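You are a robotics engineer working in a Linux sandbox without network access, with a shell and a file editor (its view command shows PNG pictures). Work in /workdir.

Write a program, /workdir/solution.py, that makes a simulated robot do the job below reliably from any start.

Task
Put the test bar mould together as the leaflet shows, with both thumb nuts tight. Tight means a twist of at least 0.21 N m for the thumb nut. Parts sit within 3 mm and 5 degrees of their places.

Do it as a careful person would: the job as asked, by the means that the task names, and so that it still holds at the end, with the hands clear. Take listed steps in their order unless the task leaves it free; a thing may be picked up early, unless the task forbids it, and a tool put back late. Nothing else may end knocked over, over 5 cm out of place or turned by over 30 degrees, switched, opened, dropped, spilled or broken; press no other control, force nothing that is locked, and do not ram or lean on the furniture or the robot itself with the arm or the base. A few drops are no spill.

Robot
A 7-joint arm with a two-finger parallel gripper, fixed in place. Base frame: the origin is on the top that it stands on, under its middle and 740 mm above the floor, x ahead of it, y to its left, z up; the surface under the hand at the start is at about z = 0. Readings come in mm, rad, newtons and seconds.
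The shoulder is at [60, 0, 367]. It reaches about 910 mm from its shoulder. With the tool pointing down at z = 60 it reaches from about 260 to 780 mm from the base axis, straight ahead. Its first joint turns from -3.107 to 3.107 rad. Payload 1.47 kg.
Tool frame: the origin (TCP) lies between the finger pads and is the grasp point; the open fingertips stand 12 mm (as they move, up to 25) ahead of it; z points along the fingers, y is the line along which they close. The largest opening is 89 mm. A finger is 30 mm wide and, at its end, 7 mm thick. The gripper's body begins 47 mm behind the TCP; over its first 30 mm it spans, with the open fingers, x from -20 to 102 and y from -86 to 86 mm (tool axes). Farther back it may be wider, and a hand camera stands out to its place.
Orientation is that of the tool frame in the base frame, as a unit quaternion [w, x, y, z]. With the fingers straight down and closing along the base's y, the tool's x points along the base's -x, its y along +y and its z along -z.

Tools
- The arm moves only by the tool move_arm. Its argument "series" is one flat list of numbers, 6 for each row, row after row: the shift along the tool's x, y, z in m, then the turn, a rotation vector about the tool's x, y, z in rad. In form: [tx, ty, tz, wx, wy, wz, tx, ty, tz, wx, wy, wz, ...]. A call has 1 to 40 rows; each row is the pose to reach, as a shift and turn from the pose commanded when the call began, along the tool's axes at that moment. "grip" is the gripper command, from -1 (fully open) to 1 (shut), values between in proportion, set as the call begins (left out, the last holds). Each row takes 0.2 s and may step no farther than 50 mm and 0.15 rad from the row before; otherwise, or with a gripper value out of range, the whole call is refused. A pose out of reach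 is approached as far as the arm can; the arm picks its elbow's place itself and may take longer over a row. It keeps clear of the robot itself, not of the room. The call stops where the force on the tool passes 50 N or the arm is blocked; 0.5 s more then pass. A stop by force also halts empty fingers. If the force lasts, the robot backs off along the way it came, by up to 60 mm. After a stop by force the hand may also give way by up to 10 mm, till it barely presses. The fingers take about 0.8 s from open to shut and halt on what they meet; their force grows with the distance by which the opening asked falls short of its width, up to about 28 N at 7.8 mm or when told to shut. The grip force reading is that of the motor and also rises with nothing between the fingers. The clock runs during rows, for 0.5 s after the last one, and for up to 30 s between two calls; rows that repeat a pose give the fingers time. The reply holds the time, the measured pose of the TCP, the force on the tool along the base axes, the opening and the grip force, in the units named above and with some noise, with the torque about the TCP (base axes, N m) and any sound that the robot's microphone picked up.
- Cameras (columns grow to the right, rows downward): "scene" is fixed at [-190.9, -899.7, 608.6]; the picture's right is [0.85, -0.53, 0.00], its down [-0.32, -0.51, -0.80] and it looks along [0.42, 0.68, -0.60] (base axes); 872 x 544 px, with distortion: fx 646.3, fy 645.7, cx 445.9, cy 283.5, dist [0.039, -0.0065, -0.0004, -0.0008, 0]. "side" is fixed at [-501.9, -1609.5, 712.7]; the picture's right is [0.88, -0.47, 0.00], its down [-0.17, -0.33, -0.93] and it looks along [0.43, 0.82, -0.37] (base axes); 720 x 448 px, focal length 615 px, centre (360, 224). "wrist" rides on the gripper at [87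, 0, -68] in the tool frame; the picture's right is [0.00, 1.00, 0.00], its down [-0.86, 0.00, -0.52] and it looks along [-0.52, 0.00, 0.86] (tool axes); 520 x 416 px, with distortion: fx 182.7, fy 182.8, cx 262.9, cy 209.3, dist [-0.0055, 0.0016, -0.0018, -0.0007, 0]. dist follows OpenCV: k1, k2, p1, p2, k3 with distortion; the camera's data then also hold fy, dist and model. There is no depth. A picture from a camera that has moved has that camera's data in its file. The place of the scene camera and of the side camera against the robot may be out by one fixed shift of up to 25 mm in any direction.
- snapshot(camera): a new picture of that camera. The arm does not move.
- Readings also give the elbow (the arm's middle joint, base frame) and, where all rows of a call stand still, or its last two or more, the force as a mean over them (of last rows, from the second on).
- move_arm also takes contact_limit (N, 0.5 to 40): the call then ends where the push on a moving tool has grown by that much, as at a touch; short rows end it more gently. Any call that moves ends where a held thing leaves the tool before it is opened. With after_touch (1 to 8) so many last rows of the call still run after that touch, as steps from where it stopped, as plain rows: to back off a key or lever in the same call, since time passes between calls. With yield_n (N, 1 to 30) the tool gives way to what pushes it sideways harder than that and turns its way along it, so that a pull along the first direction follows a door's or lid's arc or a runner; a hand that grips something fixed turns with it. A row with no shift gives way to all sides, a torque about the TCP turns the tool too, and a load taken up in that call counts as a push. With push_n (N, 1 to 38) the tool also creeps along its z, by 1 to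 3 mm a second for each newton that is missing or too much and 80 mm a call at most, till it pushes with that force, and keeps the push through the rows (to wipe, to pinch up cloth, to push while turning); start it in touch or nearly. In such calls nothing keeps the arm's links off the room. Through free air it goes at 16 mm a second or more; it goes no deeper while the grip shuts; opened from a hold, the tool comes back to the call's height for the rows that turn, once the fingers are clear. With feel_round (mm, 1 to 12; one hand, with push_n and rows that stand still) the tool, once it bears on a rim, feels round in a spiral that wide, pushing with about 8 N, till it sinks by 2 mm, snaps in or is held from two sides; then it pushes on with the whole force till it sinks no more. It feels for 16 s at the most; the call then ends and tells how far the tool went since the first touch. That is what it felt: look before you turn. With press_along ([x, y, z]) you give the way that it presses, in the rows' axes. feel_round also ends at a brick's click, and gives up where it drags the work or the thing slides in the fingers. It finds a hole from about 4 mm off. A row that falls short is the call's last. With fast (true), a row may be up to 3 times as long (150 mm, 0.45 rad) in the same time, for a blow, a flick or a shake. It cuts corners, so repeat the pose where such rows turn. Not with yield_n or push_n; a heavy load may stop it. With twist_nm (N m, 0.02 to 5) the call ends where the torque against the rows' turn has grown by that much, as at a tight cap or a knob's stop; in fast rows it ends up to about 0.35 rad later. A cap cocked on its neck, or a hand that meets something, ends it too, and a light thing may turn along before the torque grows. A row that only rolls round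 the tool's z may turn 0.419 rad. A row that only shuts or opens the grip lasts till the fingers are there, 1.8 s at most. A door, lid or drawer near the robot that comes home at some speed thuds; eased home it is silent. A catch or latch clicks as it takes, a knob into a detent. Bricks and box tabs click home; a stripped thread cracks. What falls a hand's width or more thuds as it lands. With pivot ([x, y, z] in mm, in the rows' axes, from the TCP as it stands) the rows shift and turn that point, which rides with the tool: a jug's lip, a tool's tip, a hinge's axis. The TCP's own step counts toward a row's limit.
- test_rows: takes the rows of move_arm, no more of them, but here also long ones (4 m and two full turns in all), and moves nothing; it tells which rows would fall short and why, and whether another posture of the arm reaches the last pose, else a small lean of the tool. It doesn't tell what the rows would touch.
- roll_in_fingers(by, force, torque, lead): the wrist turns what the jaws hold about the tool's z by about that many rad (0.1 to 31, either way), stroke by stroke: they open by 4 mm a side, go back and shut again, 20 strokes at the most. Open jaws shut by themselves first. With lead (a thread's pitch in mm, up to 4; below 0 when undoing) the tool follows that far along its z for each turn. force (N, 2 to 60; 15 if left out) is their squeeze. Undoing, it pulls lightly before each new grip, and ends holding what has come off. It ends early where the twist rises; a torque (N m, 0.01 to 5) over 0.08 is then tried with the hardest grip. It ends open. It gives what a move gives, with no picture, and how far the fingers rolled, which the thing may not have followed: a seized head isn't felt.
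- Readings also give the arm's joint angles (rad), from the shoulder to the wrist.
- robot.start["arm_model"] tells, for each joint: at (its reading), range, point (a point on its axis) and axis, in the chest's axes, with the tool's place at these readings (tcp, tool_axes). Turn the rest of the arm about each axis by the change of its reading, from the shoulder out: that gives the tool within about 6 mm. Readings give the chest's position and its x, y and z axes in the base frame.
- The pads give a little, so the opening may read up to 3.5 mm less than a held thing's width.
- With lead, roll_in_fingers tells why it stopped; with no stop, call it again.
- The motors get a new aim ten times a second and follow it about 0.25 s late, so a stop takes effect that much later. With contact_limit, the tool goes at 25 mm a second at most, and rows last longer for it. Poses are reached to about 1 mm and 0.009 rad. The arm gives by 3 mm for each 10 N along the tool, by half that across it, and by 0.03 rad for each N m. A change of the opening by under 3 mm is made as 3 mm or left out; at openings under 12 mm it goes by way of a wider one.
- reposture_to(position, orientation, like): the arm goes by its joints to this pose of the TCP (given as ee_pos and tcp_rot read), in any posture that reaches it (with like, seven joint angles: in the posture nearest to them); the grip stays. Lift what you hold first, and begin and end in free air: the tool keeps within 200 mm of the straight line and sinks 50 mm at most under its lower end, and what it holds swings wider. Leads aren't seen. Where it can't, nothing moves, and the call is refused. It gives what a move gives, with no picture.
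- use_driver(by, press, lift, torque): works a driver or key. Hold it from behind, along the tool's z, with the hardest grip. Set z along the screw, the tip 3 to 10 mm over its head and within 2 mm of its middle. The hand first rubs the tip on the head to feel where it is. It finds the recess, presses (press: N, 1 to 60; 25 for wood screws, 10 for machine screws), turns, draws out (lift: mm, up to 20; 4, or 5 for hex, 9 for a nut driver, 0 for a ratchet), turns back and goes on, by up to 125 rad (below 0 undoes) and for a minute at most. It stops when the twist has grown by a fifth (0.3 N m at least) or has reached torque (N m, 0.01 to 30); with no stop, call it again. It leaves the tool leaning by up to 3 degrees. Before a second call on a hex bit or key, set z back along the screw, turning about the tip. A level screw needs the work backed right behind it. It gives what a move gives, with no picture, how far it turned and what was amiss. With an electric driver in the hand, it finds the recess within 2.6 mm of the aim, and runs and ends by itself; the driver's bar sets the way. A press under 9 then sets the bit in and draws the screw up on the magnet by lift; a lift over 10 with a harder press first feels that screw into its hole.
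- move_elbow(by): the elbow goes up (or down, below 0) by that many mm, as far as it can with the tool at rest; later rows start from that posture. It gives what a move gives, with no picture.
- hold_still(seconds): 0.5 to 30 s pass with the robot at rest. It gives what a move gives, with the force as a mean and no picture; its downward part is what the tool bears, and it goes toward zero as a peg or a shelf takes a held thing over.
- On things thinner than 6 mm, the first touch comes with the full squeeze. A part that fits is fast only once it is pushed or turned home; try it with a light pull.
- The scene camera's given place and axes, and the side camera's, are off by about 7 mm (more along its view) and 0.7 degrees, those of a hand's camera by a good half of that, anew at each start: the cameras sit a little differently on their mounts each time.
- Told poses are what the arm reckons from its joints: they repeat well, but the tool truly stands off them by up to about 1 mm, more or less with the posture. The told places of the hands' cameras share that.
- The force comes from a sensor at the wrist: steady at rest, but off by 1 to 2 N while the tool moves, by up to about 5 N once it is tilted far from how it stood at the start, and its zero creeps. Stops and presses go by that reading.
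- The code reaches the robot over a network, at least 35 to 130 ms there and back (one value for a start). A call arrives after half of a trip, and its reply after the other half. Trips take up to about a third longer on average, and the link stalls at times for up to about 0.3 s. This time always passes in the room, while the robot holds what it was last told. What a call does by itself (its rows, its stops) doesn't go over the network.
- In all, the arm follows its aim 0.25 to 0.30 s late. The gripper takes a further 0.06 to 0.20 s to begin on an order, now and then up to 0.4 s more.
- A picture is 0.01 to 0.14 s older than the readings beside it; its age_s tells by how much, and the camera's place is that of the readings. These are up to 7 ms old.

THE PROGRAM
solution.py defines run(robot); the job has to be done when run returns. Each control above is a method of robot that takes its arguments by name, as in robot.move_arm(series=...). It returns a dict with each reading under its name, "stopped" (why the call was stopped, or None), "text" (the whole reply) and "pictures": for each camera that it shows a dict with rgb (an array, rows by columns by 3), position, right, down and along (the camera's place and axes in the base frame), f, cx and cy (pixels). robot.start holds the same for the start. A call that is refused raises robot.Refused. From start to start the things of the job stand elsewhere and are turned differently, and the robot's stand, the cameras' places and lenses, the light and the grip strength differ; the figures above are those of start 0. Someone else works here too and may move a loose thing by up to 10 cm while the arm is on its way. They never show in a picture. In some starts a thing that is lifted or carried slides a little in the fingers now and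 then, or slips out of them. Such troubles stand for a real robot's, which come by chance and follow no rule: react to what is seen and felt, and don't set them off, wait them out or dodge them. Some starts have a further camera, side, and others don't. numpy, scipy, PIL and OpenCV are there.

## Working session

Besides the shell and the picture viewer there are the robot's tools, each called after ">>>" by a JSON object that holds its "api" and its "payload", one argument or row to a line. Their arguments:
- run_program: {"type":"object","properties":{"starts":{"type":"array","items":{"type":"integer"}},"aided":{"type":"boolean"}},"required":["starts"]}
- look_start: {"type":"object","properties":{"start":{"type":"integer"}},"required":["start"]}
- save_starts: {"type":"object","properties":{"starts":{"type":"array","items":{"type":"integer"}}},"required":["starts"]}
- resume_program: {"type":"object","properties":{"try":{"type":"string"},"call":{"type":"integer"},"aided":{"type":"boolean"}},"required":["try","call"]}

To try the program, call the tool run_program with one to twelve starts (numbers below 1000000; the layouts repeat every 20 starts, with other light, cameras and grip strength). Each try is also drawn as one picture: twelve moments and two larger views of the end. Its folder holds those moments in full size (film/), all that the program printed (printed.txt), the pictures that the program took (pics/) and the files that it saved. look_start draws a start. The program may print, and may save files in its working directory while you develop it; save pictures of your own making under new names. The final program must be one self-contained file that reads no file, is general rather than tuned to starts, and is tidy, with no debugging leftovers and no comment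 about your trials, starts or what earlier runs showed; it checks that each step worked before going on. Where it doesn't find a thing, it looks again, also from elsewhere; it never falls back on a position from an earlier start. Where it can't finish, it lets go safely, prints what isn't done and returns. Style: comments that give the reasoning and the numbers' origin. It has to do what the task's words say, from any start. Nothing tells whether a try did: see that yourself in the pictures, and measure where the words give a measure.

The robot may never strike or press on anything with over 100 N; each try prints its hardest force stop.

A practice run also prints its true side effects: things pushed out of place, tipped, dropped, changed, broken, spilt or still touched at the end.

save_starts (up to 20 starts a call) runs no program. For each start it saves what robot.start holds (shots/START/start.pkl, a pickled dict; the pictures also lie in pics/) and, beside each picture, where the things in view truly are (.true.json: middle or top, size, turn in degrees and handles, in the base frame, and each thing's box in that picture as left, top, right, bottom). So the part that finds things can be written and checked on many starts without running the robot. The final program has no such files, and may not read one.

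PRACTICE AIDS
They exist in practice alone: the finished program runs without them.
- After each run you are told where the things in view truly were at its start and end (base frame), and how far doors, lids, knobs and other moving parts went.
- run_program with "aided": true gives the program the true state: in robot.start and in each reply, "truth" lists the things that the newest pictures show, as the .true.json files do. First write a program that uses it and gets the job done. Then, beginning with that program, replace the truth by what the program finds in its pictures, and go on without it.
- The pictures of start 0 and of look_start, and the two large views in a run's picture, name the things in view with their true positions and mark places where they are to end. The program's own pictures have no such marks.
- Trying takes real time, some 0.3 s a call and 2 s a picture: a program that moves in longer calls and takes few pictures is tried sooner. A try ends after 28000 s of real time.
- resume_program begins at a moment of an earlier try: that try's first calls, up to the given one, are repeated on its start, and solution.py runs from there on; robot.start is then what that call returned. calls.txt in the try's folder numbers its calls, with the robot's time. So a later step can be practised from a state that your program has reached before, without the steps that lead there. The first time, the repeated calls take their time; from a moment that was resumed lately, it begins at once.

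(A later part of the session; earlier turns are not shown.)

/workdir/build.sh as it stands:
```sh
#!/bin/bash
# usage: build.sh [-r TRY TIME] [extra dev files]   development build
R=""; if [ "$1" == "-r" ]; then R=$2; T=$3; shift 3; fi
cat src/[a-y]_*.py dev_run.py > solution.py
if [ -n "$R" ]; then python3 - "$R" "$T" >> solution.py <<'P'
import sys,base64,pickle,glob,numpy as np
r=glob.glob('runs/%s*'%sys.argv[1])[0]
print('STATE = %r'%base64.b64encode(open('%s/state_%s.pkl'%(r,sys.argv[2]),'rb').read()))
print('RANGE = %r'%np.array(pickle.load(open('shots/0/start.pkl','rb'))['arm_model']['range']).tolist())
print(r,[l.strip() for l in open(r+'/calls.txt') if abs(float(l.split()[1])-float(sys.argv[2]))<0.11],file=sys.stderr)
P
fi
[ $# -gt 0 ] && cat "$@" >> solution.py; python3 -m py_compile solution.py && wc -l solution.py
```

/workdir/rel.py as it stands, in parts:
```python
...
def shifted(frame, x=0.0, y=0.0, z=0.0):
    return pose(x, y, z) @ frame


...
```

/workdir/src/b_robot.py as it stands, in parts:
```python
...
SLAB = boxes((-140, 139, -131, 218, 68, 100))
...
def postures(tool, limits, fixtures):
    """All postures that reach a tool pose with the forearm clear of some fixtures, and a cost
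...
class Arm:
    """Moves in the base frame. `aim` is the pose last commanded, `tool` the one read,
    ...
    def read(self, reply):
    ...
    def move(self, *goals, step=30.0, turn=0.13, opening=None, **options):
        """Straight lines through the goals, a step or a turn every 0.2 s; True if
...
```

```bash
cd /workdir; cat src/e_scene.py
```

```text
# ----------------------------------------------------------------- the scene

TABLE = boxes((-1500, 1500, -1500, 1500, -50, 0))
# The stand's foot under the slab.
FOOT = boxes((-110, 80, -80, 160, 0, 68))
# A wall may stand right behind the leaflet's foot (in its frame).
WALL = boxes((-1000, 1000, 200, 300, 0, 1000))
# Well over the leaflet, which at 265 mm is the tallest thing on the table.
SURVEY_HEIGHT = 350.0
COUNTS = {shape: len(places) for shape, places in seats()}
# How far a part's pose may be off in its own axes before a fit, for fit().
ON_TABLE = (3, 3, 0, 0, 0, 0.03)
# From close by, the arm's errors also seem to lift and tilt things a little.
AS_SEEN = (3, 3, 1.5, 0.004, 0.004, 0.02)


class Scene:
    """What is known to be where, and the looking that tells it. `placed` lists the
    (shape, seat) of the parts in the mould, `lost` parts as they were last seen."""

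    def __init__(self, robot, arm):
        self.robot, self.arm = robot, arm
        self.told_mount, self.mount = None, np.eye(4)
        self.plate = self.leaflet = self.holder = None
        self.loose, self.placed, self.lost = [], [], []
        self.mould_in_doubt = False
        self.random = np.random.default_rng(0)

    def solids(self, *without):
        parts = [self.plate, self.leaflet, self.holder, *self.loose]
        return solids_of(part for part in parts if part and part not in without)

    def around(self, *parts):
        """What the hand must not touch when it handles some parts."""
        return joined(self.solids(*parts), self.leaflet.at @ WALL)

    def obstacles(self):
        # Until the leaflet is found, it may stand anywhere.
        return joined(TABLE, self.around(), solids_of(self.lost)) if self.leaflet else shifted(TABLE, z=275)

    def headroom(self):
        """The height at which fingertips and loads travel: 20 mm over the studs and the parts."""
        return max(STUD_TOP, highest(solids_of(self.loose + self.lost))) + 20

    def snapshot(self):
        return View(self.robot.snapshot(camera="wrist")["pictures"]["wrist"])

    def mounted(self, view):
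        view.eye = view.told @ self.mount
        view.mask_hand(view.told @ inverse(self.told_mount), self.arm.opening)
        return view

    def look(self, past_load=True):
        view = self.mounted(self.snapshot())
        if past_load and len(self.arm.load):
            view.mask(view.tool @ self.arm.load)
        # Pictures and readings place the tool up to 1 mm apart.
        view.to_arm = self.arm.tool @ inverse(view.tool)
        return view

    def look_at(self, target, away, earlier, slant):
        """A picture of a point from about `away` mm, if possible with the camera on
        another side than in the earlier views. A slant view tells heights better."""
        options = []
        for yaw, pitch, far in itertools.product(np.arange(12) * PI / 6, (0.3, 0, -0.3, -0.6), (1, 1.4)):
            tool = pointing_down(0, 0, 0, yaw, pitch)
            # The fingers hide the picture's lower part, so aim above its middle.
            tool[:3, 3] = target - carry(tool @ self.told_mount, [0, -0.3 * far * away, far * away])
            if clearance(tool @ self.arm.carried(), joined(self.obstacles(), stand_boxes(tool))) < 25:
                continue
            eye = carry(tool, self.told_mount[:3, 3])
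            around = target + ring(0, 0, 0, 0.3 * away)[:, :3]
            blind = hidden(eye, around, joined(stand_boxes(tool), self.solids()), 70).mean()
            alike = [math.cos(yaw - heading(view.tool)) for view in earlier]
            cost = self.arm.strain(tool) + 6 * blind + 0.7 * sum(alike) + 2 * pitch ** 2 + 5 * far
            if slant:
                # Some chance in the choice makes a second search differ from the first.
                close = [0.7 - np.linalg.norm(eye - view.eye[:3, 3]) / away for view in earlier]
                cost += 2.2 * pitch + 1.5 * max([0, *alike]) + 9 * max([0, *close]) + self.random.uniform(0, 0.5)
            options.append((cost, tool))
        for _, tool in sorted(options, key=lambda option: option[0])[:6]:
            try:
                self.arm.travel(self.obstacles(), tool)
                return self.look()
            except Setback:
                continue
        raise Setback("no place to look at %s from" % np.round(target))

    def look_from_sides(self, target, away, count=3, slant=True):
        """Some pictures of a point, as far as they can be had."""
        views = []
        for _ in range(count):
            with contextlib.suppress(Setback):
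                views.append(self.look_at(target, away, views, slant))
        return views

    def look_round(self, x, y):
        """Three pictures from high above a place, a third of a turn apart. They
        also give a first calibration of the camera."""
        views, mounts, yaw = [], [], heading(self.arm.aim)
        for turn in (0, 2 * PI / 3, -2 * PI / 3):
            self.arm.travel(self.obstacles(), pointing_down(x, y, SURVEY_HEIGHT, yaw + turn))
            views.append(self.snapshot())
            mounts.append(untwist(inverse(self.arm.tool) @ views[-1].told))
        self.told_mount = twist(np.mean(mounts, 0))
        self.mount = mount_by_fingers([self.mounted(view) for view in views])
        return [self.mounted(view) for view in views]

    def spot(self, shape, views, centre, radius, wanted=1, cell=2.0):
        """Up to `wanted` new parts of a shape that the views show, best first."""
        others, found, chosen = joined(SLAB, self.solids()), [], []
        for at, mistake in itertools.product(seek(shape, views, centre, radius, others, cell, 12 + 4 * wanted),
                                             [pose(), *MISTAKES.get(shape, [])]):
            part = Part(shape, at @ mistake)
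            if self.plausible(part, views, others):
                # Plate and leaflet come first, when the camera's tilt is not yet well known.
                mount = None if self.leaflet else self.mount
                fit([part], views, (2 * cell, 2 * cell, 0, 0, 0, 0.1), others, mount=mount)
                share, count = match(part, views, others)
                # Few visible samples can match by chance.
                found.append((share * count / (count + len(shape.sketch) / 2), part))
        found.sort(key=lambda pair: -pair[0])
        # Shadows and the furniture's edges match up to 0.55, and 0.65 for the row's long lines.
        least = {ROW: 0.7, PLATE: 0.5, LEAFLET: 0.5}.get(shape, 0.6)
        for merit, part in found:
            if merit > least and clearance(part.solids, solids_of(chosen)) > 0:
                chosen.append(part)
        print('spot', shape.name, wanted, ' '.join('%.2f' % m for m, p in found if p in chosen or clearance(p.solids, solids_of(chosen)) > 0)[:30])  #dev
        return chosen[:wanted]

    def plausible(self, part, views, others):
        """Not inside something else, and right in colour; a leaflet faces the plate."""
        if clearance(part.solids, joined(FOOT, others)) < -3:
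            return False
        if part.shape is LEAFLET:
            return carry(inverse(part.at), self.plate.at[:3, 3])[1] < 0
        return right_colour(part, views, others)

    def find_plate(self):
        """Look round from above the hand's start, then from in front of the arm."""
        start = self.arm.aim[:2, 3]
        self.arm.move(pointing_down(*start, SURVEY_HEIGHT, heading(self.arm.aim)), opening=FULL_OPENING)
        for place in (start, (380, 0), (300, -250), (300, 250)):
            views = self.look_round(*place)
            for self.plate in self.spot(PLATE, views, place, 520, cell=3):
                self.calibrate(views)
                return views
        raise Setback("the base plate was not found")

    def find_leaflet(self, views):
        for target in ([0, 0, 0], [0, 200, 0], [0, -200, 0]):
            views += self.look_from_sides(carry(self.plate.at, target), 400, 2, slant=False)
            self.calibrate(views)
            for self.leaflet in self.spot(LEAFLET, views, self.plate.at[:2, 3], 360, cell=4):
                self.note_fixtures()
                return
        raise Setback("the leaflet, which the hand has to keep clear of, was not found")

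    def centre_leaflet(self, views):
        """A frame that is printed 10 mm inside the card's sides may have been taken for
        them. The true sides are where it is lighter inside than outside."""
        others = joined(SLAB, self.solids(self.leaflet))
        inner, outer = (carry(LEAFLET_FACE, [(side * (210 + way * off), y, 0) for side in (1, -1)
                                             for off in (2, 5, 8) for y in range(20, 300, 20)]) for way in (-1, 1))

        def contrast(at):
            total = 0
            for view in views:
                pixels = view.pixels(carry(at, [inner, outer]))
                seen = view.sample(view.clear, pixels).all(0) & ~hidden(view.eye[:3, 3], carry(at, outer), others)
                light = np.log(view.sample(view.image, pixels)[..., 0] + DARK)
                total += np.clip(light[0] - light[1], -0.15, 0.15)[seen].sum()
            return total

        for _ in range(2):
            self.leaflet.at = max((self.leaflet.at @ pose(x) for x in range(-15, 16)), key=contrast)
            fit([self.leaflet], views, (0.5, 3, 0, 0, 0, 0.02), others)
        self.note_fixtures()

    def note_fixtures(self):
        # The forearm stays over the mould's height everywhere.
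        self.arm.fixtures = joined(SLAB, shifted(TABLE, z=PLATE_TOP + BAR_HEIGHT), self.leaflet.solids,
                                   self.leaflet.at @ WALL)

    def orient_plate(self, views):
        """The outline leaves a half turn open; the short pins, which stand out
        from the smooth top, settle it."""
        pins = np.array([[(x, y, PLATE_TOP + z) for z in (3, 8, 13)] for x, y in SHORT_PINS])
        turns = [self.plate.at, self.plate.at @ pose(yaw=PI)]
        contrasts = [cv2.GaussianBlur(view.tensor[..., ::2].sum(2), (0, 0), 1) for view in views]
        evidence = [sum(np.log(0.01 + np.sqrt(view.sample(busy, view.pixels(carry(at, pins)))).mean(1)).sum()
                        for view, busy in zip(views, contrasts)) for at in turns]
        print('pins', np.round(evidence, 1))  #dev
        self.plate.at = turns[int(np.argmax(evidence))]

    def lying(self, shape):
        return [part for part in self.loose if part.shape.kind is shape]

    def missing(self, shape):
        return COUNTS[shape] - len(self.lying(shape)) - sum(kind is shape for kind, _ in self.placed)

    def place(self, shape, seat):
        self.placed.append((shape, seat))
        self.plate.shape = assembled(self.placed)

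    def collect(self, views, shape):
        """Add the missing parts of a shape that the views show."""
        if shape is not DIVIDER:
            self.loose += self.spot(shape, views, self.plate.at[:2, 3], 620, self.missing(shape))
            return
        for row in self.spot(ROW, views, self.plate.at[:2, 3], 620):
            self.holder = Part(HOLDER, row.at)
            self.loose += [Part(DIVIDER, row.at @ at) for at in IN_HOLDER]

    def calibrate(self, views):
        """Solve for the camera's seat on the hand, with all that is found so far."""
        for _ in range(2):
            self.mount = fit([self.plate] + self.loose, views, ON_TABLE,
                             joined(SLAB, self.solids(self.plate, self.holder, *self.loose)), mount=self.mount)

    def survey(self):
        """Find the plate and the leaflet from high up, then the parts from lower down,
        with more views for as long as one is missing."""
        self.plate = self.leaflet = self.holder = None
        self.loose = []
        far, near = self.find_plate(), []
        self.find_leaflet(far)
        for again in (False, True, True):
            if any(map(self.missing, COUNTS)):
                near += [view for x, away in ((-320, 280), (0, 210), (320, 280))
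                         for view in self.look_from_sides(carry(self.plate.at, [x, 0, 0]), away, 2, slant=again)]
                self.take_stock(far, near)
        self.outline_table()

    def outline_table(self):
        """The table reaches at least as far as the things on it."""
        corners = [carry(box, [(x, y, -1) for x, y in oblong(1, 1)]) for box in self.solids()]
        self.arm.table = cv2.convexHull(np.vstack([SHOULDER, *corners])[:, :2].astype(np.float32))

    def take_stock(self, far, near):
        """The plainest parts come first: they improve the calibration that the others need."""
        self.calibrate(far + near)
        self.orient_plate(far[-2:] + near)
        for shape in filter(self.missing, (DIVIDER, STRAP, BLOCK, BAR, NUT)):
            self.collect(near, shape)
            self.calibrate(far + near)
        self.centre_leaflet(far + near)
        print('mount', six(self.mount), 'plate', show(self.plate.at), [self.missing(shape) for shape in COUNTS])  #dev

    def confirm(self, view, target, spread=ON_TABLE):
        """Fit a loose part and its neighbours in a new view. Those that should show
        but don't are taken off the list, to be searched for."""
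        near = [part for part in self.loose if distance(part.at, target.at) < 200]
        for part in near:
            others, before = joined(SLAB, self.solids(part, self.holder)), part.at
            fit([part], [view], spread, others)
            share, count = match(part, [view], others)
            if part is target: print('confirm %.2f %d' % (share, count), six(inverse(before) @ part.at), len(near))  #dev
            # From above, too little shows of a part on end to tell. Where a search has
            # overruled this look before, half of the part's edges may be lost in shade.
            least_share = 0.55 if part is target and not part.proven else 0.3
            least_count = 30 * part.shape.on_end if part is target else len(part.shape.sketch) / 2
            if part is not target or share < least_share:
                part.at = before
            if share < least_share and count >= least_count:
                print('lost', part.shape.name, show(before), '%.2f %d' % (share, count))  #dev
                self.lose(part)
        if any(part not in self.loose for part in near):
            raise Setback("a part is no longer where it was")

    def lose(self, part):
        self.loose.remove(part)
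        self.lost.append(part)

    def evidence(self, part, views, others):
        """Fit a guess at a fallen part. Gives by how many edge samples it beats the
        65 in a hundred that a wrong guess can match, and whether it rests on something."""
        shape, (length, width, height) = part.shape, part.shape.size
        rest = min([0, *LEANING.get(shape, [])], key=lambda pitch: abs(math.sin(pitch) + part.at[2, 0]))
        leans = np.abs(part.at[2, :3] - tilted(rest)[2, :3]).max() > 0.005
        sway = (6 / max(width, height), 5 / max(length, height)) if leans else (0, 0)
        fit([part], views, (4, 4, 4, *sway, 5 / length), others)
        if shape is LYING_NUT:
            # It is round, so its y can be taken to be level.
            axis = pose(z=height / 2)
            part.at = part.at @ axis @ tilted(0, -math.atan2(*part.at[2, 1:3])) @ inverse(axis)
        if leans and clearance(part.solids, joined(FOOT, others)) > 3:
            # With nothing to lean on, it can only rest on the table.
            level = at_height(levelled(part.at) @ tilted(rest), shape.solids, 0)
            part.at = shifted(level, *(part.solids - level @ shape.solids)[0, :2, 3])
            return self.evidence(part, views, others)
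        solid, (share, count) = joined(TABLE, FOOT, others), match(part, views, others)
        # It can't be inside anything, but for pins in its holes, its ends in slots and a millimetre's error.
        if overlap(part.solids, solid) > 0.25 or not right_colour(part, views, others):
            return -math.inf, False
        # Two more free angles always match a little better; the shaded sides of a part on end show less.
        return (count * (share - 0.65 - 0.04 * leans + 0.08 * shape.on_end - 0.6 * spill(part, views)),
                clearance(part.solids, solid) < 3 and lowest(part.solids) > -3 and part.at[2, 2] > 0.6)

    def sifted(self, kind, views):
        """Some views with all left out that can't be a missing part of a kind."""
        others = joined(SLAB, self.solids())
        alike = self.lying(kind) + [Part(kind, self.plate.at @ seat) for shape, seat in self.placed if shape is kind]
        return [view.only(kind.colour, solids_of(alike) if kind.colour in VIVID else others, others) for view in views]

    def recognise(self, kind, views, centre, radius, expected=None):
        """The parts of a kind that some views may show round a place, in any stance,
        best first. Round an `expected` one, they may also lean and lie higher up."""
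        if not views:
            return []
        others = joined(SLAB, self.solids())
        views = self.sifted(kind, views)
        heights = np.arange(0, 100 if expected else 70, 3.0)
        field = EdgeField(views, centre, radius, kind.radius + 25, heights, others, 3)
        rated = []

        def rate(guesses, trust=1.0):
            for part in guesses:
                merit, rests = self.evidence(part, views, others)
                rated.append((trust * merit, rests, part))
            rated.sort(key=lambda entry: -entry[0])

        def near(part):
            sway = (np.array([1, 1, 0]) * (part.at[2, 2] < 0.9999) + [0, 0, 1]) * 2 / part.shape.radius
            return [Part(part.shape, shifted(part.at @ twist(np.r_[0, 0, 0, turn * sway]), *shift * 2.5))
                    for shift, turn in self.random.normal(0, 1, (8, 2, 3))]

        rate(Part(shape, at @ mistake) for shape in STANCES[kind] for at in seek_fallen(shape, field, bool(expected))
             for mistake in [pose(), *MISTAKES.get(shape, [])])
        # A fit can end on a neighbouring edge, so the best guesses are tried again from close by.
        for best in (4, 3, 2):
            rate([guess for _, _, part in rated[:best] for guess in near(part)])
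        if expected:
            # It is believed over a near tie, such as between a lying block's two ends; but only the
            # hole tells an upturned block. On end in a slot, a divider leans by up to 0.055 rad.
            leaning = [Part(expected.shape, expected.at @ tilted(0, lean)) for lean in (-0.05, -0.02, 0.02, 0.05)]
            rate(near(expected) + leaning * expected.shape.on_end, 1.03 if expected.shape is BLOCK else 1.25)
        found = [part for merit, rests, part in rated if rests and merit > 10]
        rated = [(merit, part) for merit, rests, part in rated if rests and merit > 10]  #dev
        print('recognise', kind.name, np.round(centre), len(views), [('%.0f' % m, p.shape.name[-7:], '%.2f' % match(p, views, others)[0], six(p.at)) for m, p in rated[:1] + [r for r in rated if r[1].shape is not rated[0][1].shape or distance(r[1].at, rated[0][1].at) > 6][:1]])  #dev
        for part in found:
            if lowest(part.solids) < 3:
                part.at = at_height(part.at, part.shape.solids, 0)
        return found

    def add_found(self, parts):
        for part in parts[:1]:
            part.proven = any(last.shape is part.shape and distance(last.at, part.at) < 4 for last in self.lost)
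            self.loose.append(part)
        self.lost = [part for part in self.lost if self.missing(part.shape.kind)]

    def glimpses(self, kind, views, centre, radius):
        """The places round a centre where some views seem to show a missing part of a kind."""
        if kind.colour in VIVID:
            return splashes(self.sifted(kind, views), centre, radius, joined(SLAB, self.solids()))
        return [part.solids[0, :3, 3] for part in self.recognise(kind, views, centre, radius)[:1]]

    def follow_up(self, kind, views, centre):
        """Look closely at each place within reach where some views seem to show a missing part."""
        for place in self.glimpses(kind, views, centre, 330) if views else ():
            print('glimpse', kind.name, place.round())  #dev
            if self.missing(kind) and np.linalg.norm(place - SHOULDER) < REACH:
                close = self.look_from_sides(place, 180)
                self.add_found(self.recognise(kind, close, place[:2], 55 + kind.radius / 2, Part(kind, pose(*place))))

    def search(self, shape):
        """Look for each lost part round the place where it was last seen: a person moves
        things by up to 100 mm, and they mostly fall less far. Those of a shape that are
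        still missing are sought all over the table."""
        for last in list(self.lost):
            kind, centre = last.shape.kind, last.at[:2, 3]
            if self.missing(kind):
                views = self.look_from_sides(np.r_[centre, 15 + last.shape.height / 2], 200)
                found = self.recognise(kind, views, centre, 115, last)
                self.add_found(found)
                if not found:
                    self.follow_up(kind, views, centre)
        for x in (0, -350, 350):
            if self.missing(shape):
                centre = carry(self.plate.at, [x, 0, 0])
                self.follow_up(shape, self.look_from_sides(centre, 300), centre[:2])

    def mould_in(self, views):
        """The mould's pose as some views have it. It stands loose, so it may have slid."""
        mould, others = Part(self.plate.shape, self.plate.at), joined(SLAB, self.solids(self.plate))
        slides = [pose(x, y, 0, yaw) for x, y, yaw in itertools.product((0, -5, 5), (0, -5, 5), (0, -0.05, 0.05))]
        share = refit(mould, views, AS_SEEN, others, self.plate.at @ slides, 0.7)
        print('plate', six(inverse(self.plate.at) @ mould.at), '%.2f %d' % match(mould, views[-1:], others))  #dev
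        if share < 0.55:
            self.mould_in_doubt = True
            raise Setback("the mould is not where it was")
        if distance(self.plate.at, mould.at) > 3 or angle_between(self.plate.at, mould.at) > 0.02:
            self.plate.at = pose(*mould.at[:2, 3], 0, heading(mould.at))
        return mould.at

    def find_mould_again(self):
        views, old = self.look_from_sides(self.plate.at[:3, 3], 280), self.plate.at
        mould, others = Part(self.plate.shape, old), joined(SLAB, self.solids(self.plate))
        found = seek(PLATE, views, old[:2, 3], 130, others) if views else []
        # The outline leaves a half turn open; the nearer heading is the likelier.
        starts = [min(at, at @ pose(yaw=PI), key=lambda at: angle_between(at, old)) for at in found]
        if refit(mould, views, ON_TABLE, others, [old] + starts, 0.8) < 0.55:
            raise Setback("the mould was not found again")
        print('mould again', show(old), show(mould.at))  #dev
        self.plate.at, self.mould_in_doubt = mould.at, False

    def sits(self, part, seat, views):
        """Whether some views show a part at a pose in the plate's frame. It is also
        looked for higher up and aslant, where it may have stuck."""
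        expected = self.mould_in(views) @ seat
        starts = [expected @ twist([0, 0, lift, 0, tilt, 0]) for lift in range(0, 33, 4)
                  for tilt in (0, 0.08, -0.08, 0.16, -0.16) if abs(tilt) * part.shape.length / 2 < lift + 2]
        share = refit(part, views, (1, 1, 1, 0.005, 0.01, 0.02), joined(SLAB, self.solids(part)), starts, 0.75)
        print('sits', part.shape.name, six(inverse(expected) @ part.at), '%.2f' % share)  #dev
        # The task allows 3 mm and 0.087 rad.
        return share > 0.5 and distance(part.at, expected) < 2.9 and angle_between(part.at, expected) < 0.06

    def seated(self, part, seat, views):
        """As sits(), but a second look from close by has the last word against a part."""
        return (self.sits(part, seat, views)
                or self.sits(part, seat, self.look_from_sides((self.plate.at @ seat)[:3, 3], 170)))

    def vacant(self, shape, places):
        """The seats still to fill. Those near the robot are the hardest, so they come
        first and get the choice of parts."""
        filled = [at for kind, at in self.placed if kind is shape]
        return sorted((seat for seat in places if all(distance(at, seat) >= 1 for at in filled)),
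                      key=lambda seat: (self.plate.at @ seat)[0, 3])

    def inspect(self, shape):
        """Look at the parts of one step from three sides. Any that doesn't sit counts as loose again."""
        views = self.look_from_sides(carry(self.plate.at, [0, 0, PLATE_TOP]), 200)
        self.mould_in(views)
        for seat in [seat for kind, seat in self.placed if kind is shape]:
            self.placed = [entry for entry in self.placed if entry[1] is not seat]
            self.plate.shape = assembled(self.placed)
            self.loose.append(Part(shape, self.plate.at @ seat))
            if self.seated(self.loose[-1], seat, views):
                self.loose.pop()
                self.place(shape, seat)
            else:
                print('! unseated', shape.name)  #dev
                self.lose(self.loose[-1])
```

```bash
cd /workdir; cat src/f_plan.py; cat t64.py; cat ed.py; cat dev_run.py; tail -30 solution.py
```

```text
# ------------------------------------------------------------------ planning

# (cost, pitch) of the hand on a part: upright is best.
PITCHES = [(8 * pitch ** 2, pitch) for pitch in (0, 0.15, -0.15, 0.3, -0.3, 0.5, -0.5, 0.7, -0.7, 0.9, -0.9)]
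# For a quarter turn, the hand leans one way to take the part and the other way to put
# it down. It can lean farther, and sees more, with the camera on its upper side.
LEANS = [(0, 1.0), (0.3, 0.85), (0.5, 1.12), (0.8, 0.7), (0.8, -0.57),
         (1.2, -0.72), (1.3, -0.45), (1.5, -0.1), (1.5, 0)]
# Points on a finger's pad, from the middle of its tip.
PAD = np.array([(x, 0, -z) for x in range(-15, 16) for z in range(25)], float)

# The part, its pose as the hold sees it, the tool's pose in its frame, and
# the pose in the plate's frame to bring it to.
Plan = collections.namedtuple("Plan", "part start hold goal")


@functools.lru_cache(maxsize=None)
def holds(shape, turning):
    """The ways to hold a shape, as (cost, tool pose in its frame): deep and in the middle is best."""
    found, half_length = [], shape.size[0] / 2
    behind_pads = np.array([box for box in hand_boxes(shape.width) if box[2, 3] < -20])
    for (rank, depth), offset, (cost, pitch) in itertools.product(enumerate(shape.depths), shape.offsets,
                                                                  LEANS if turning else PITCHES):
        # A pitched fingertip leads with a corner; what counts is where the pad bears.
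        height = shape.height - depth + 15 * abs(math.sin(pitch))
        tips = pointing_down(0, 0, height, PI * (turning and pitch <= 0), pitch)
        points = carry(tips, PAD)
        shift = shape.solids[0, 0, 3] + offset - points[points[:, 2] < shape.height, 0].mean()
        if turning:
            # The pads must not stand out beyond the end that goes down.
            shift = min(shift, half_length - 1.5 - points[:, 0].max())
        hold = shifted(tips, x=shift) @ pose(z=-tip_ahead(shape.width))
        cost += 0.6 * rank + (offset / (0.2 * shape.length)) ** 2
        if turning:
            # The pads' area on the part; a nut offers only its middle half. The longer the
            # part and the farther off its middle, the more it takes to keep it from swinging.
            flat = (0.5 if shape.kind is NUT else 1, 1, 1)
            bite = (np.abs(carry(inverse(shape.solids[0]), points + [shift, 0, 0])) < flat).all(1).sum()
            needed = min(0.65 * shape.size[0], 25 + 6 * abs(offset))
            if bite >= needed and clearance(hold @ behind_pads, shape.solids) >= 2:
                found.append((cost + 30 / bite, hold))
        else:
            # A part that is not the same after a half turn can be held from either end.
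            found += [(cost, pose(yaw=turn) @ hold) for turn in ((0, PI) if shape.period > PI else (0,))]
    return found


def backed_off(tool):
    """The pose 25 mm higher from which open fingers get round a part: not straight
    above if the part leans, since they have to move along its sides."""
    up = np.array([0, 0, 1]) - tool[2, 1] * tool[:3, 1]
    return shifted(tool, *(25 * up / np.linalg.norm(up)))


class Planner:
    """Chooses how to take a part so that it can also be put where it belongs."""

    def __init__(self, arm, scene):
        self.arm, self.scene = arm, scene
        self.shunned = []  # tool poses at which something went wrong
        self.drawn = []  # the places from which parts were dragged, with the headings

    def effort(self, tool, hand, others, *onward):
        """The cost of coming down to a tool pose and going on from there; infinite
        if the hand would touch something or the arm can't do it."""
        if lowest(tool @ hand) < 0.5 or lowest(tool @ joined(BODY, CAMERA)) < 6:
            return math.inf
        entry = backed_off(tool)
        top = at_height(entry, hand, max(self.scene.headroom() + 25, lowest(entry @ hand)))
        way = [tool, blend(tool, entry, 0.5), entry, blend(entry, top, 0.3), top]
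        way += steps_through([tool, *onward], 40, 0.3)
        gap = min(min(clearance(t @ hand, others, 6), clearance(t @ hand, stand_boxes(t), 6) - 0.5) for t in way)
        if gap < 1:
            return math.inf
        failed = sum(distance(tool, other) < 20 and angle_between(tool, other) < 0.2 for other in self.shunned)
        return ((6 - gap) / 3) ** 2 + self.arm.strain(top, tool, *onward) + 4 * failed

    def best_places(self, shape, places, frame, hold, others):
        """Of some places (cost, pose in a frame) for a shape, those that are easiest to reach with a hold."""
        hand, rated = hand_boxes(shape.opening, shape.width), []
        options = [(cost + self.arm.strain(frame @ at @ hold), cost, at) for cost, at in places
                   if clearance(frame @ at @ hold @ hand, others, 2) >= 1]
        # The strain at the place itself is quick to reckon, and the effort is never less.
        for least, cost, at in sorted(options, key=lambda option: option[0]):
            if least < min([effort + 1 for effort, _ in rated], default=math.inf):
                rated.append((cost + self.effort(frame @ at @ hold, hand, others), at))
        return sorted((pair for pair in rated if pair[0] < math.inf), key=lambda pair: pair[0])[:2]

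    def choose(self, parts, goals, turning=False):
        """The cheapest plan that takes one of some like parts to one of the goals
        (cost, pose in the plate's frame), or None: a best-first search."""
        shape, scene = parts[0].shape, self.scene
        order, refused = itertools.count(), set()

        def allowed(tool):
            if tool.tobytes() in refused or not self.arm.allows(tool):
                refused.add(tool.tobytes())
            return tool.tobytes() not in refused

        def with_goal(plan):
            return [(more, plan._replace(goal=goal)) for more, goal in
                    self.best_places(shape, goals, scene.plate.at, plan.hold, scene.around(*parts))]

        def with_part(plan):
            return [(more, plan._replace(part=part, start=start)) for part in parts for more, start in
                    self.best_places(shape, shape.alike([(0, part.at)]), np.eye(4), plan.hold, scene.around(part))]

        # A plan is filled in step by step: the hold, then the end that offers less choice.
        queue = sorted((cost, next(order), Plan(None, None, hold, None)) for cost, hold in holds(shape, turning))
        while queue:
            cost, _, plan = heapq.heappop(queue)
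            steps = []
            if plan.goal is None and (plan.part or len(goals) <= 12):
                steps = with_goal(plan)
            elif plan.part is None:
                steps = with_part(plan)
            elif allowed(scene.plate.at @ plan.goal @ plan.hold) and allowed(plan.start @ plan.hold):
                print('plan %.1f' % cost, shape.name, show(plan.start), six(inverse(pointing_down(0, 0, 0, 0)) @ plan.hold), show(plan.goal), len(refused))  #dev
                return plan
            for more, step in steps:
                heapq.heappush(queue, (cost + more, next(order), step))
        return None

    def spare_places(self, part, turning=False):
        """Free places on the table to set a part down at, turned or as it is, as goals.
        Best are those with room for a leaning hand, at an easy reach and near."""
        scene, spots, costs = self.scene, [], []
        others = joined(FOOT, SLAB, scene.around(part))
        for spot in itertools.product(range(0, 700, 25), range(-600, 600, 25)):
            reach = math.hypot(*(spot - SHOULDER[:2]))
            if 250 < reach < 620 and cv2.pointPolygonTest(self.arm.table, spot, True) > 10:
                room = clearance(pose(*spot) @ boxes((-1, 1, -1, 1, 0, 100)), others, 130)
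                spots.append(spot)
                costs.append(abs(reach - 420) / 100 + ((130 - room) / 50) ** 2 + math.dist(spot, part.at[:2, 3]) / 400)
        shape, turn = (part.shape.onto, inverse(part.shape.turn)) if turning else (part.shape, np.eye(4))
        places = [(cost + self.next_turn(shape, at, others), inverse(scene.plate.at) @ at @ turn)
                  for spot, cost in zip(*thinned(np.array(spots), np.array(costs), 70, 5))
                  for at in (pose(*spot, 0, yaw) for yaw in np.arange(8) * PI / 4)
                  if clearance(at @ shape.solids, others) > 20]
        return [place for place in places if place[0] < math.inf]

    def slots(self, part):
        """The bars' free slots, as goals at which a flat divider stands on end, 4 mm into one."""
        scene, on_end = self.scene, part.shape.onto
        stands = [(0, seat @ pose(end * (DIVIDER.length - on_end.length - 1) / 2))
                  for seat in scene.vacant(DIVIDER, dict(seats())[DIVIDER]) for end in (1, -1)]
        places = [(self.next_turn(on_end, scene.plate.at @ at, scene.around(part)), at) for _, at in stands]
        return [(cost, at @ inverse(part.shape.turn)) for cost, at in on_end.alike(places) if cost < math.inf]

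    def next_turn(self, shape, at, others):
        """What it would cost to take a part from a pose for the next turn that it needs."""
        if not isinstance(shape, Tipped):
            return 0
        hand, hold = hand_boxes(shape.opening), min(holds(shape, True), key=lambda pair: pair[0])[1]
        yaws = (0,) if shape.period > PI else (0, PI)
        return min(self.effort(at @ pose(yaw=yaw) @ hold, hand, others) for yaw in yaws)

    def shifts(self, part):
        """Ways to slide a part, as (cost, shift): to where it has room round it and is within reach."""
        # What it rests on is no obstacle.
        body, found = shifted(part.solids, z=3), []
        others = joined(FOOT, self.scene.solids(part))
        others = others[[clearance(body, box[None]) > -1 for box in others]]
        least = min(2, clearance(body, others)) - 0.5
        for length, way in itertools.product((15, 35, 60, 110, 170), np.arange(16) * PI / 8):
            shift = length * np.array([math.cos(way), math.sin(way)])
            end = part.at[:2, 3] + shift
            rooms = [clearance(shifted(body, *step), others) for step in np.linspace(shift, 0 * shift, 8)]
            reach = math.hypot(*(end - SHOULDER[:2]))
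            # If the part is still where it was dragged from, it is wedged along that line.
            in_vain = sum(distance(at, part.at) < 8 and abs(math.cos(way - tried)) > 0.6 for at, tried in self.drawn)
            if min(rooms) > least and cv2.pointPolygonTest(self.arm.table, end.tolist(), True) > -15:
                found.append((length / 100 + ((30 - rooms[0]) / 8) ** 2 + max(0, reach - 630, 230 - reach) / 10
                              + max(0, 25 - clearance(shifted(body, *shift, 50), SLAB)) / 4 + 15 * in_vain, shift))
        return sorted(found, key=lambda pair: pair[0])[:4]

    def drag(self, part):
        """For a part that the fingers can't take where it lies: the pose, in its frame, of
        the shut fingers on its top, and the shift to draw it by. They may lean, with a
        corner on it, to reach farther."""
        hand, others, options = hand_boxes(0), self.scene.around(part), []
        out = part.at[:2, 3] - SHOULDER[:2]
        for (cost, shift), share, pitch, turn in itertools.product(
                self.shifts(part), (0, 0.35, -0.35, 0.6, -0.6), (0, 0.4, 0.7, 0.9, 1.05), np.arange(4) * PI / 2):
            tool = (pointing_down(*carry(part.solids[0], [share, 0, 1]), math.atan2(out[1], out[0]) + turn, pitch)
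                    @ pose(15 * (pitch > 0), 0, -tip_ahead(0)))
            effort = self.effort(tool, hand, others, shifted(tool, *shift))
            options.append((cost + 3 * share ** 2 + pitch + effort, tool, shift))
        for cost, tool, shift in sorted(options, key=lambda option: option[0]):
            if cost < math.inf and self.arm.allows(tool):
                self.drawn.append((part.at, math.atan2(shift[1], shift[0])))
                return inverse(part.at) @ tool, shift
        raise Setback("the fingers can't get at the %s" % part.shape.name)

    def stroke(self, seat):
        """The tool poses between which to roll a nut: upright, with the fingertips 3 mm
        over its seat, and as far apart as the arm has room for."""
        hand, others, options = hand_boxes(NUT.opening), self.scene.solids(), []
        for yaw, length in itertools.product(np.arange(12) * PI / 6, (2.8, 2.0, 1.2)):
            start = self.scene.plate.at @ seat @ pointing_down(0, 0, 3 + tip_ahead(NUT.width), yaw)
            end = start @ pose(yaw=length)
            options.append((self.effort(start, hand, others, end) - length, start, end))
        for cost, start, end in sorted(options, key=lambda option: option[0]):
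            # Near its column, the robot wants more room for the camera at some headings.
            if cost < math.inf and all(map(self.arm.allows, [start, *steps_through([start, end], 1, 0.35)])):
                print('stroke %.1f' % cost, show(start), show(end))  #dev
                return start, end
        raise Setback("the hand has no room to turn the nut")
from fake import *
from t25 import sheet
from t26 import debug
run='runs/054_start234'; F=wrist_files(run)
r,j=world(14); sc=j.scene; sc.holder.at=pose(158,-289,0,math.radians(-107))
S=seats(); [sc.place(BAR,s) for s in S[0][1]]; [sc.place(DIVIDER,s) for s in S[1][1][:3]]
sc.loose=[p for p in sc.loose if p.shape not in (BAR,DIVIDER)]+[Part(DIVIDER,pose(158,-289,11.5,math.radians(-107)))]
V0=[load_view(f,89) for f in F[:3]]; sc.mount=mount_by_fingers(V0)
V=[load_view(f,15,sc.mount) for f in F[-12:]]; print([os.path.basename(f)[:3] for f in F[-12:]])
keep=[copy.copy(p.at) for p in [sc.plate]+sc.loose]
sc.calibrate(V[-6:]); print(six(sc.mount),show(sc.plate.at))
pickle.dump((sc.mount,sc.plate.at,[(p.shape.name,p.at) for p in sc.loose]),open('t64.pkl','wb'))
rows=[]
for W in (V[-6:-3],V[-3:]):
    R=debug(sc,DIVIDER,W,(254,-236),115,6,extra=[(DIVIDER,pose(254,-236,13,math.radians(-97))@tilted(p)) for p in (0.2,-0.2)])
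    sc.recognise(DIVIDER,W,np.array([254.,-236]),115,Part(DIVIDER,pose(240,-240,85,-1.7)))
    rows.append(sheet(W,R[:1],sc,(254,-236,24),100,2))
cv2.imwrite('v/a.png',np.vstack(rows))
A,B,C,D,E,F,G=['/workdir/src/'+n for n in ('a_geom.py','b_robot.py','c_parts.py','d_see.py','e_scene.py','f_plan.py','g_job.py')]
def sub(f,a,b,n=1):
    s=open(f).read(); assert s.count(a)>=1,(f,a); assert n==0 or s.count(a)==n,(f,a,s.count(a)); open(f,'w').write(s.replace(a,b))
def between(f,a,b,new):
    s=open(f).read(); assert s.count(a)==1,(a,s.count(a)); i=s.index(a); j=s.index(b,i+1) if b else len(s); open(f,'w').write(s[:i]+new+s[j:])

import pickle, base64, re
STATE = None; TAG = ''; JOB = []
import builtins, io
def print(*a, **k):
    f = io.StringIO(); builtins.print(*a, **k, file=f); t = f.getvalue()
    open('log.txt', 'a').write(t)
    if t.startswith(('Not', 'Done', '! slip', '! uns')): builtins.print(t[:150].rstrip())
class Counted:
    refs = 0; truths = []
    def __init__(s, r): s.r, s.start, s.Refused, s.time, s.truth = r, r.start, r.Refused, r.start['time_s'], {}; s.last = r.start
    def __getattr__(s, n):
        def f(**k):
            try: out = getattr(s.r, n)(**k)
            except s.Refused as e:
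                s.refs += 1; s.refs < 8 and print('REF', *([np.round(k['position']), np.round(k['like'], 1), np.round(s.last['joint angles'], 1)] if 'like' in k else [n, str(e)[:200]])); raise
            if 'left the tool' in str(out.get('stopped')) or n != 'test_rows' and re.search('thud|click|crack|sound|heard', out.get('text', '')): print('! slip?', n, out['time_s'], np.round(s.last['ee_pos']), np.round(out['ee_pos']), out['finger_gap'], re.findall('.{0,20}(?:thud|click|crack|sound|heard).{0,30}', out['text']))
            if n == 'reposture_to' and (out['stopped'] or np.abs(np.array(out['joint angles']) - k['like']).max() > 0.25): print('OFF', np.round(s.last['joint angles'], 2), 'like', np.round(k['like'], 2), 'got', np.round(out['joint angles'], 2), np.round(k['position']), np.round(out['ee_pos']))
            if n == 'snapshot': s.truths = (s.truths + [out.get('truth', [])])[-3:]
            s.time = out.get('time_s', s.time); s.last = out if 'joint angles' in out else s.last
            return out
        return f
SH = {s.name: s for s in (PLATE, HOLDER, LEAFLET, *[x for v in STANCES.values() for x in v + [v[1].onto]])}
def dump(job, tag=''):
    sc = job.scene; d = lambda p: p and (p.shape.name, p.at)
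    pickle.dump(dict(m=sc.mount, t=sc.told_mount, one=[d(p) for p in (sc.plate, sc.leaflet, sc.holder, job.held)], loose=[d(p) for p in sc.loose],
                     placed=[(k.name, a) for k, a in sc.placed], aim=job.arm.aim, lost=[d(p) for p in sc.lost], opening=job.arm.opening, attempts=job.attempts, hold=job.hold, tag=tag, table=job.arm.table, plan=job.plan and tuple(job.plan)[1:]), open('state_%.1f.pkl' % job.robot.time, 'wb'))
    print('== %s @%.1f' % (tag, job.robot.time), job.robot.refs or ''); job.robot.refs = 0
def restore(job):
    s = pickle.loads(base64.b64decode(STATE)); sc = job.scene; u = lambda p: p and Part(SH[p[0]], p[1])
    sc.mount, sc.told_mount, job.arm.aim, job.hold = s['m'], s['t'], s['aim'], s['hold']
    sc.plate, sc.leaflet, sc.holder, job.held = map(u, s['one']); sc.loose = [u(p) for p in s['loose']]; [sc.place(SH[k], a) for k, a in s['placed']]
    global TAG; TAG = s.get('tag', ''); job.note_hold(job.held, job.hold); job.plan = s.get('plan') and Plan(job.held, *s['plan'])
    job.grasp = job.hold; sc.survey = lambda: None; sc.lost = [u(p) for p in s.get('lost', [])]; job.attempts = s.get('attempts', 0)
    sc.outline_table(); sc.note_fixtures()
    if s.get('table') is not None: job.arm.table = s['table']
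    if TAG == 'setback': job.recover()
_Job = Job
def Job(robot):
    if STATE: robot.start.setdefault('arm_model', {'range': RANGE})
    job = _Job(Counted(robot)); JOB.append(job)
    if STATE: restore(job)
    return job
_recognise = Scene.recognise
def recognise(self, kind, views, centre, radius, expected=None):
    R = _recognise(self, kind, views, centre, radius, expected); job = JOB[0]; dump(job, 'rec')
    pickle.dump((kind.name, len(views), centre, radius, expected and (expected.shape.name, expected.at), job.robot.truths), open('rec_%.1f.pkl' % job.robot.time, 'wb'))
    T = {tuple(t['centre']): t for T in job.robot.truths for t in T if kind.name.split()[-1] in t['name']}
    known = [carry(p.at, [0, 0, kind.height / 2]) for p in self.loose] + [carry(self.plate.at @ a, [0, 0, kind.height / 2]) for k, a in self.placed]
    print('  true', [(list(map(int, c)), int(t['yaw']), t.get('tilt')) for c, t in T.items() if min([np.linalg.norm(k - c) for k in known], default=99) > 5], 'found', R and R[0].solids[0][:3, 3].round())
    return R
Scene.recognise = recognise
_measure = _Job.measure
def measure(self, views):
    plate = _measure(self, views); part = self.arm.tool @ inverse(self.hold); sh = self.held.shape
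    T = self.robot.truths[-1]; est = carry(part, [0, 0, sh.height / 2])
    mine = [t for t in T if sh.name.split()[-1] in t['name'] and np.linalg.norm(est - t['centre']) < 8]; base = [t for t in T if 'base plate' in t['name']]
    if mine and base:
        e = (np.array(mine[0]['centre']) - base[0]['centre']) - (est - carry(plate, [0, 0, 32.5]))
        print('AIM', sh.name.split()[-1], len(views), (levelled(self.arm.tool)[:3, :3].T @ e).round(2), end=' | ')
    return plate
_Job.measure = measure
_recognise = Scene.recognise
def recognise(self, kind, views, centre, radius, expected=None):
    R = _recognise(self, kind, views, centre, radius, expected); job = JOB[0]; dump(job, 'rec')
    pickle.dump((kind.name, len(views), centre, radius, expected and (expected.shape.name, expected.at), job.robot.truths), open('rec_%.1f.pkl' % job.robot.time, 'wb'))
    T = {tuple(t['centre']): t for T in job.robot.truths for t in T if kind.name.split()[-1] in t['name']}
    known = [carry(p.at, [0, 0, kind.height / 2]) for p in self.loose] + [carry(self.plate.at @ a, [0, 0, kind.height / 2]) for k, a in self.placed]
    print('  true', [(list(map(int, c)), int(t['yaw']), t.get('tilt')) for c, t in T.items() if min([np.linalg.norm(k - c) for k in known], default=99) > 5], 'found', R and R[0].solids[0][:3, 3].round())
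    return R
Scene.recognise = recognise
_measure = _Job.measure
def measure(self, views):
    plate = _measure(self, views); part = self.arm.tool @ inverse(self.hold); sh = self.held.shape
    T = self.robot.truths[-1]; est = carry(part, [0, 0, sh.height / 2])
    mine = [t for t in T if sh.name.split()[-1] in t['name'] and np.linalg.norm(est - t['centre']) < 8]; base = [t for t in T if 'base plate' in t['name']]
    if mine and base:
        e = (np.array(mine[0]['centre']) - base[0]['centre']) - (est - carry(plate, [0, 0, 32.5]))
        print('AIM', sh.name.split()[-1], len(views), (levelled(self.arm.tool)[:3, :3].T @ e).round(2), end=' | ')
    return plate
_Job.measure = measure

def run(robot):
    P=builtins.print
    def tell(n,r): P(n,np.round(r['joint angles'],2),np.round(r['ee_pos']),np.round(r['elbow']),np.round(r['force'],1),r['finger_gap'],r['stopped'],r['text'][:0])
    robot.start.setdefault('arm_model',{'range':RANGE}); arm=Arm(robot); tell('start',robot.start); P(robot.start['text'][:400])
    P(arm.verdict(shifted(arm.aim,z=40))[:500])
    for by in (100,300,300):
        r=robot.move_elbow(by=by); tell('elbow',r); arm.read(r); P(r['text'][:200]); P(arm.verdict(shifted(arm.aim,z=40))[:300])
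    r=robot.move_arm(series=arm.series([shifted(arm.aim,z=z) for z in (15,30,45,60)])); tell('up',r)
    raise SystemError('probe')
RANGE = [[-3.05433, 3.05433], [-2.02458, 2.05949], [-3.05433, 3.05433], [-0.05236, 3.15905], [-3.05433, 3.05433], [-1.65806, 3.10669], [-3.05433, 3.05433]]
```

```bash
cd /workdir; sed -n 55,68p runs/054_start218/calls.txt | cut -c1-400; head -5 runs/054_start218/printed.txt
cat > dev_p.py <<'E'

def run(robot):
    P=builtins.print
    def tell(n): P(n,np.round(arm.joints,2),np.round(arm.tool[:3,3]),np.round(arm.force,1),arm.opening,arm.stopped)
    robot.start.setdefault('arm_model',{'range':RANGE}); arm=Arm(robot); tell('start')
    goal=shifted(arm.aim,z=25)
    q,c=postures(arm.aim,arm.limits,SLAB); k=np.linalg.norm(q-arm.joints,axis=1).argmin(); P('now',q[k].round(2),c[k],'best',q[c.argmin()].round(2),c.min())
    for dz in (25,50,80):
        q,c=postures(shifted(arm.aim,z=dz),arm.limits,SLAB); k=np.linalg.norm(q-arm.joints,axis=1).argmin(); P(dz,q[k].round(2),c[k],'best',q[c.argmin()].round(2),c.min())
    for by in (-15,-15,-30):
        r=robot.move_elbow(by=by); arm.read(r); tell('elbow'); P(r['elbow'],r['text'][:100])
        try: P(arm.move(shifted(arm.aim,z=15),step=15))
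        except Setback as e: P(e)
        tell('up')
    raise SystemError('probe')
RANGE = [[-3.05433, 3.05433], [-2.02458, 2.05949], [-3.05433, 3.05433], [-0.05236, 3.15905], [-3.05433, 3.05433], [-1.65806, 3.10669], [-3.05433, 3.05433]]
E
./build.sh dev_p.py
```

```text
55 123.1 s move_arm
56 124.6 s move_arm
57 124.8 s snapshot
58 125.8 s move_arm
59 127.2 s move_arm
60 149.3 s move_arm
61 151.1 s move_arm
62 153.4 s move_arm
63 154.3 s move_arm
64 155.2 s move_arm
65 156.1 s move_arm
66 157.0 s move_arm
67 157.8 s move_arm
68 158.7 s move_arm
Trying again: the arm fell short of a pose
Trying again: the arm fell short of a pose
Trying again: the arm fell short of a pose
Trying again: the arm fell short of a pose
Trying again: the arm fell short of a pose
2395 solution.py
```

>>> {"api": "resume_program", "payload": {
  "try": "054_start218",
  "call": 62,
  "aided": true
}}

```text
start 218: the program crashed; ended at 161 s after 6 calls; force stops 0; side effects: none; picture: runs/056_start218/film.png
truly, at the start (base frame, mm): slotted end bar middle [235.0, -92.0, 11.0], turned -96.0 degrees; clamp strap middle [264.0, 77.0, 5.0], turned -95.0 degrees; slotted end bar middle [285.0, 9.0, 11.0], turned -94.0 degrees; clamp strap middle [234.0, 144.0, 5.0], turned -86.0 degrees; divider strip middle [136.0, -499.0, 23.0], turned -79.0 degrees; divider strip middle [168.0, -493.0, 23.0], turned -79.0 degrees; divider strip middle [199.0, -486.0, 23.0], turned -79.0 degrees; divider strip middle [230.0, -480.0, 23.0], turned -79.0 degrees; divider strip middle [262.0, -473.0, 23.0], turned -79.0 degrees; stop block middle [153.0, -601.0, 19.0], turned -89.0 degrees; stop block middle [236.0, -637.0, 19.0], turned -117.0 degrees; stop block middle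 [193.0, -630.0, 19.0], turned -112.0 degrees; thumb nut middle [179.0, -687.0, 9.0], turned -80.0 degrees; thumb nut middle [377.0, -561.0, 9.0], turned -86.0 degrees; leaflet middle [535.0, -298.0, 133.0], turned -86.0 degrees; mould base plate middle [240.0, -250.0, 33.0], turned -90.0 degrees
truly, at the end (base frame, mm): slotted end bar middle [235.0, -92.0, 11.0], turned -96.0 degrees; clamp strap middle [264.0, 77.0, 5.0], turned -95.0 degrees; slotted end bar middle [241.0, -173.0, 29.0], turned 89.0 degrees; clamp strap middle [234.0, 144.0, 5.0], turned -86.0 degrees; divider strip middle [136.0, -499.0, 23.0], turned -79.0 degrees; divider strip middle [168.0, -493.0, 23.0], turned -79.0 degrees; divider strip middle [199.0, -486.0, 23.0], turned -79.0 degrees; divider strip middle [230.0, -480.0, 23.0], turned -79.0 degrees; divider strip middle [262.0, -473.0, 23.0], turned -79.0 degrees; stop block middle [153.0, -601.0, 19.0], turned -89.0 degrees; stop block middle [236.0, -637.0, 19.0], turned -117.0 degrees; stop block middle [193.0, -630.0, 19.0], turned -112.0 degrees; thumb nut middle [179.0, -687.0, 9.0], turned -80.0 degrees; thumb nut middle [377.0, -561.0, 9.0], turned -86.0 degrees; mould base plate middle [240.0, -250.0, 33.0], turned -90.0 degrees; leaflet middle [535.0, -298.0, 133.0], turned -86.0 degrees
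start [-1.47  0.08  0.92  2.96  1.16  0.01  1.46] [ 248. -175.   83.] [-1.  -0.6 -0.7] 45.6 stopped in row 5: the arm was blocked (arm near the robot's body); the commanded pose is now the measured one
now [-1.47  0.08  0.92  2.96  1.16  0.02  1.47] 0.5263290301308121 best [-0.66  0.05  0.13  2.94  1.29  0.07  1.37] 0.14129097309051503
25 [-1.43 -0.18  0.88  3.    1.05  0.24  1.61] 0.47602034831108675 best [-1.11 -0.14  0.52  3.02  0.91  0.19  1.71] 0.26391190846619117
50 [-1.41 -0.39  0.84  3.02  0.98  0.44  1.69] 0.4675864965292678 best [-1.37 -0.38  0.79  3.02  0.95  0.43  1.71] 0.46680877633740636
80 [-1.4  -0.6   0.79  3.02  0.91  0.66  1.75] 0.45902046263608004 best [-1.4  -0.6   0.79  3.02  0.91  0.66  1.75] 0.45902046263608004
elbow [-0.82  0.06  0.29  2.94  1.29  0.06  1.36] [ 247. -175.   83.] [-0.5  0.  -0.7] 45.6 None
[117.0, -39.0, 657.1] time_s: 155.2
ee_pos: [247.4, -175.4, 83.0]
tcp_rot: [0.075, 0.022, 0.997, -0.002]
force: [-0.5, 0.0
True
up [-0.83 -0.06  0.26  3.01  0.97  0.11  1.65] [ 247. -174.   98.] [-0.3  0.  -0.6] 45.6 None
elbow [-0.83 -0.06  0.26  3.    0.97  0.11  1.65] [ 248. -175.   98.] [-0.3 -0.2 -0.5] 45.6 None
[93.0, -16.1, 662.1] time_s: 157.1
ee_pos: [247.7, -174.8, 97.8]
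tcp_rot: [0.075, 0.022, 0.997, -0.002]
force: [-0.3, -0.
True
up [-0.9  -0.17  0.28  3.05  0.76  0.18  1.82] [ 247. -175.  113.] [-0.6  0.  -0.2] 45.6 None
elbow [ 0.22 -0.41 -1.42  3.   -1.1   0.3   3.06] [ 248. -175.  113.] [-0.2  0.1 -0.5] 45.6 None
[-34.9, -75.1, 639.0] time_s: 160.5
ee_pos: [247.5, -174.8, 112.8]
tcp_rot: [0.075, 0.022, 0.997, -0.002]
force: [-0.2, 0.
True
up [ 0.1  -0.54 -1.3   3.01 -1.07  0.44  3.03] [ 248. -175.  128.] [-0.3  0.1 -0.5] 45.6 None
Traceback (most recent call last):
  File "solution.py", line 2394, in run
    raise SystemError('probe')
SystemError: probe
```

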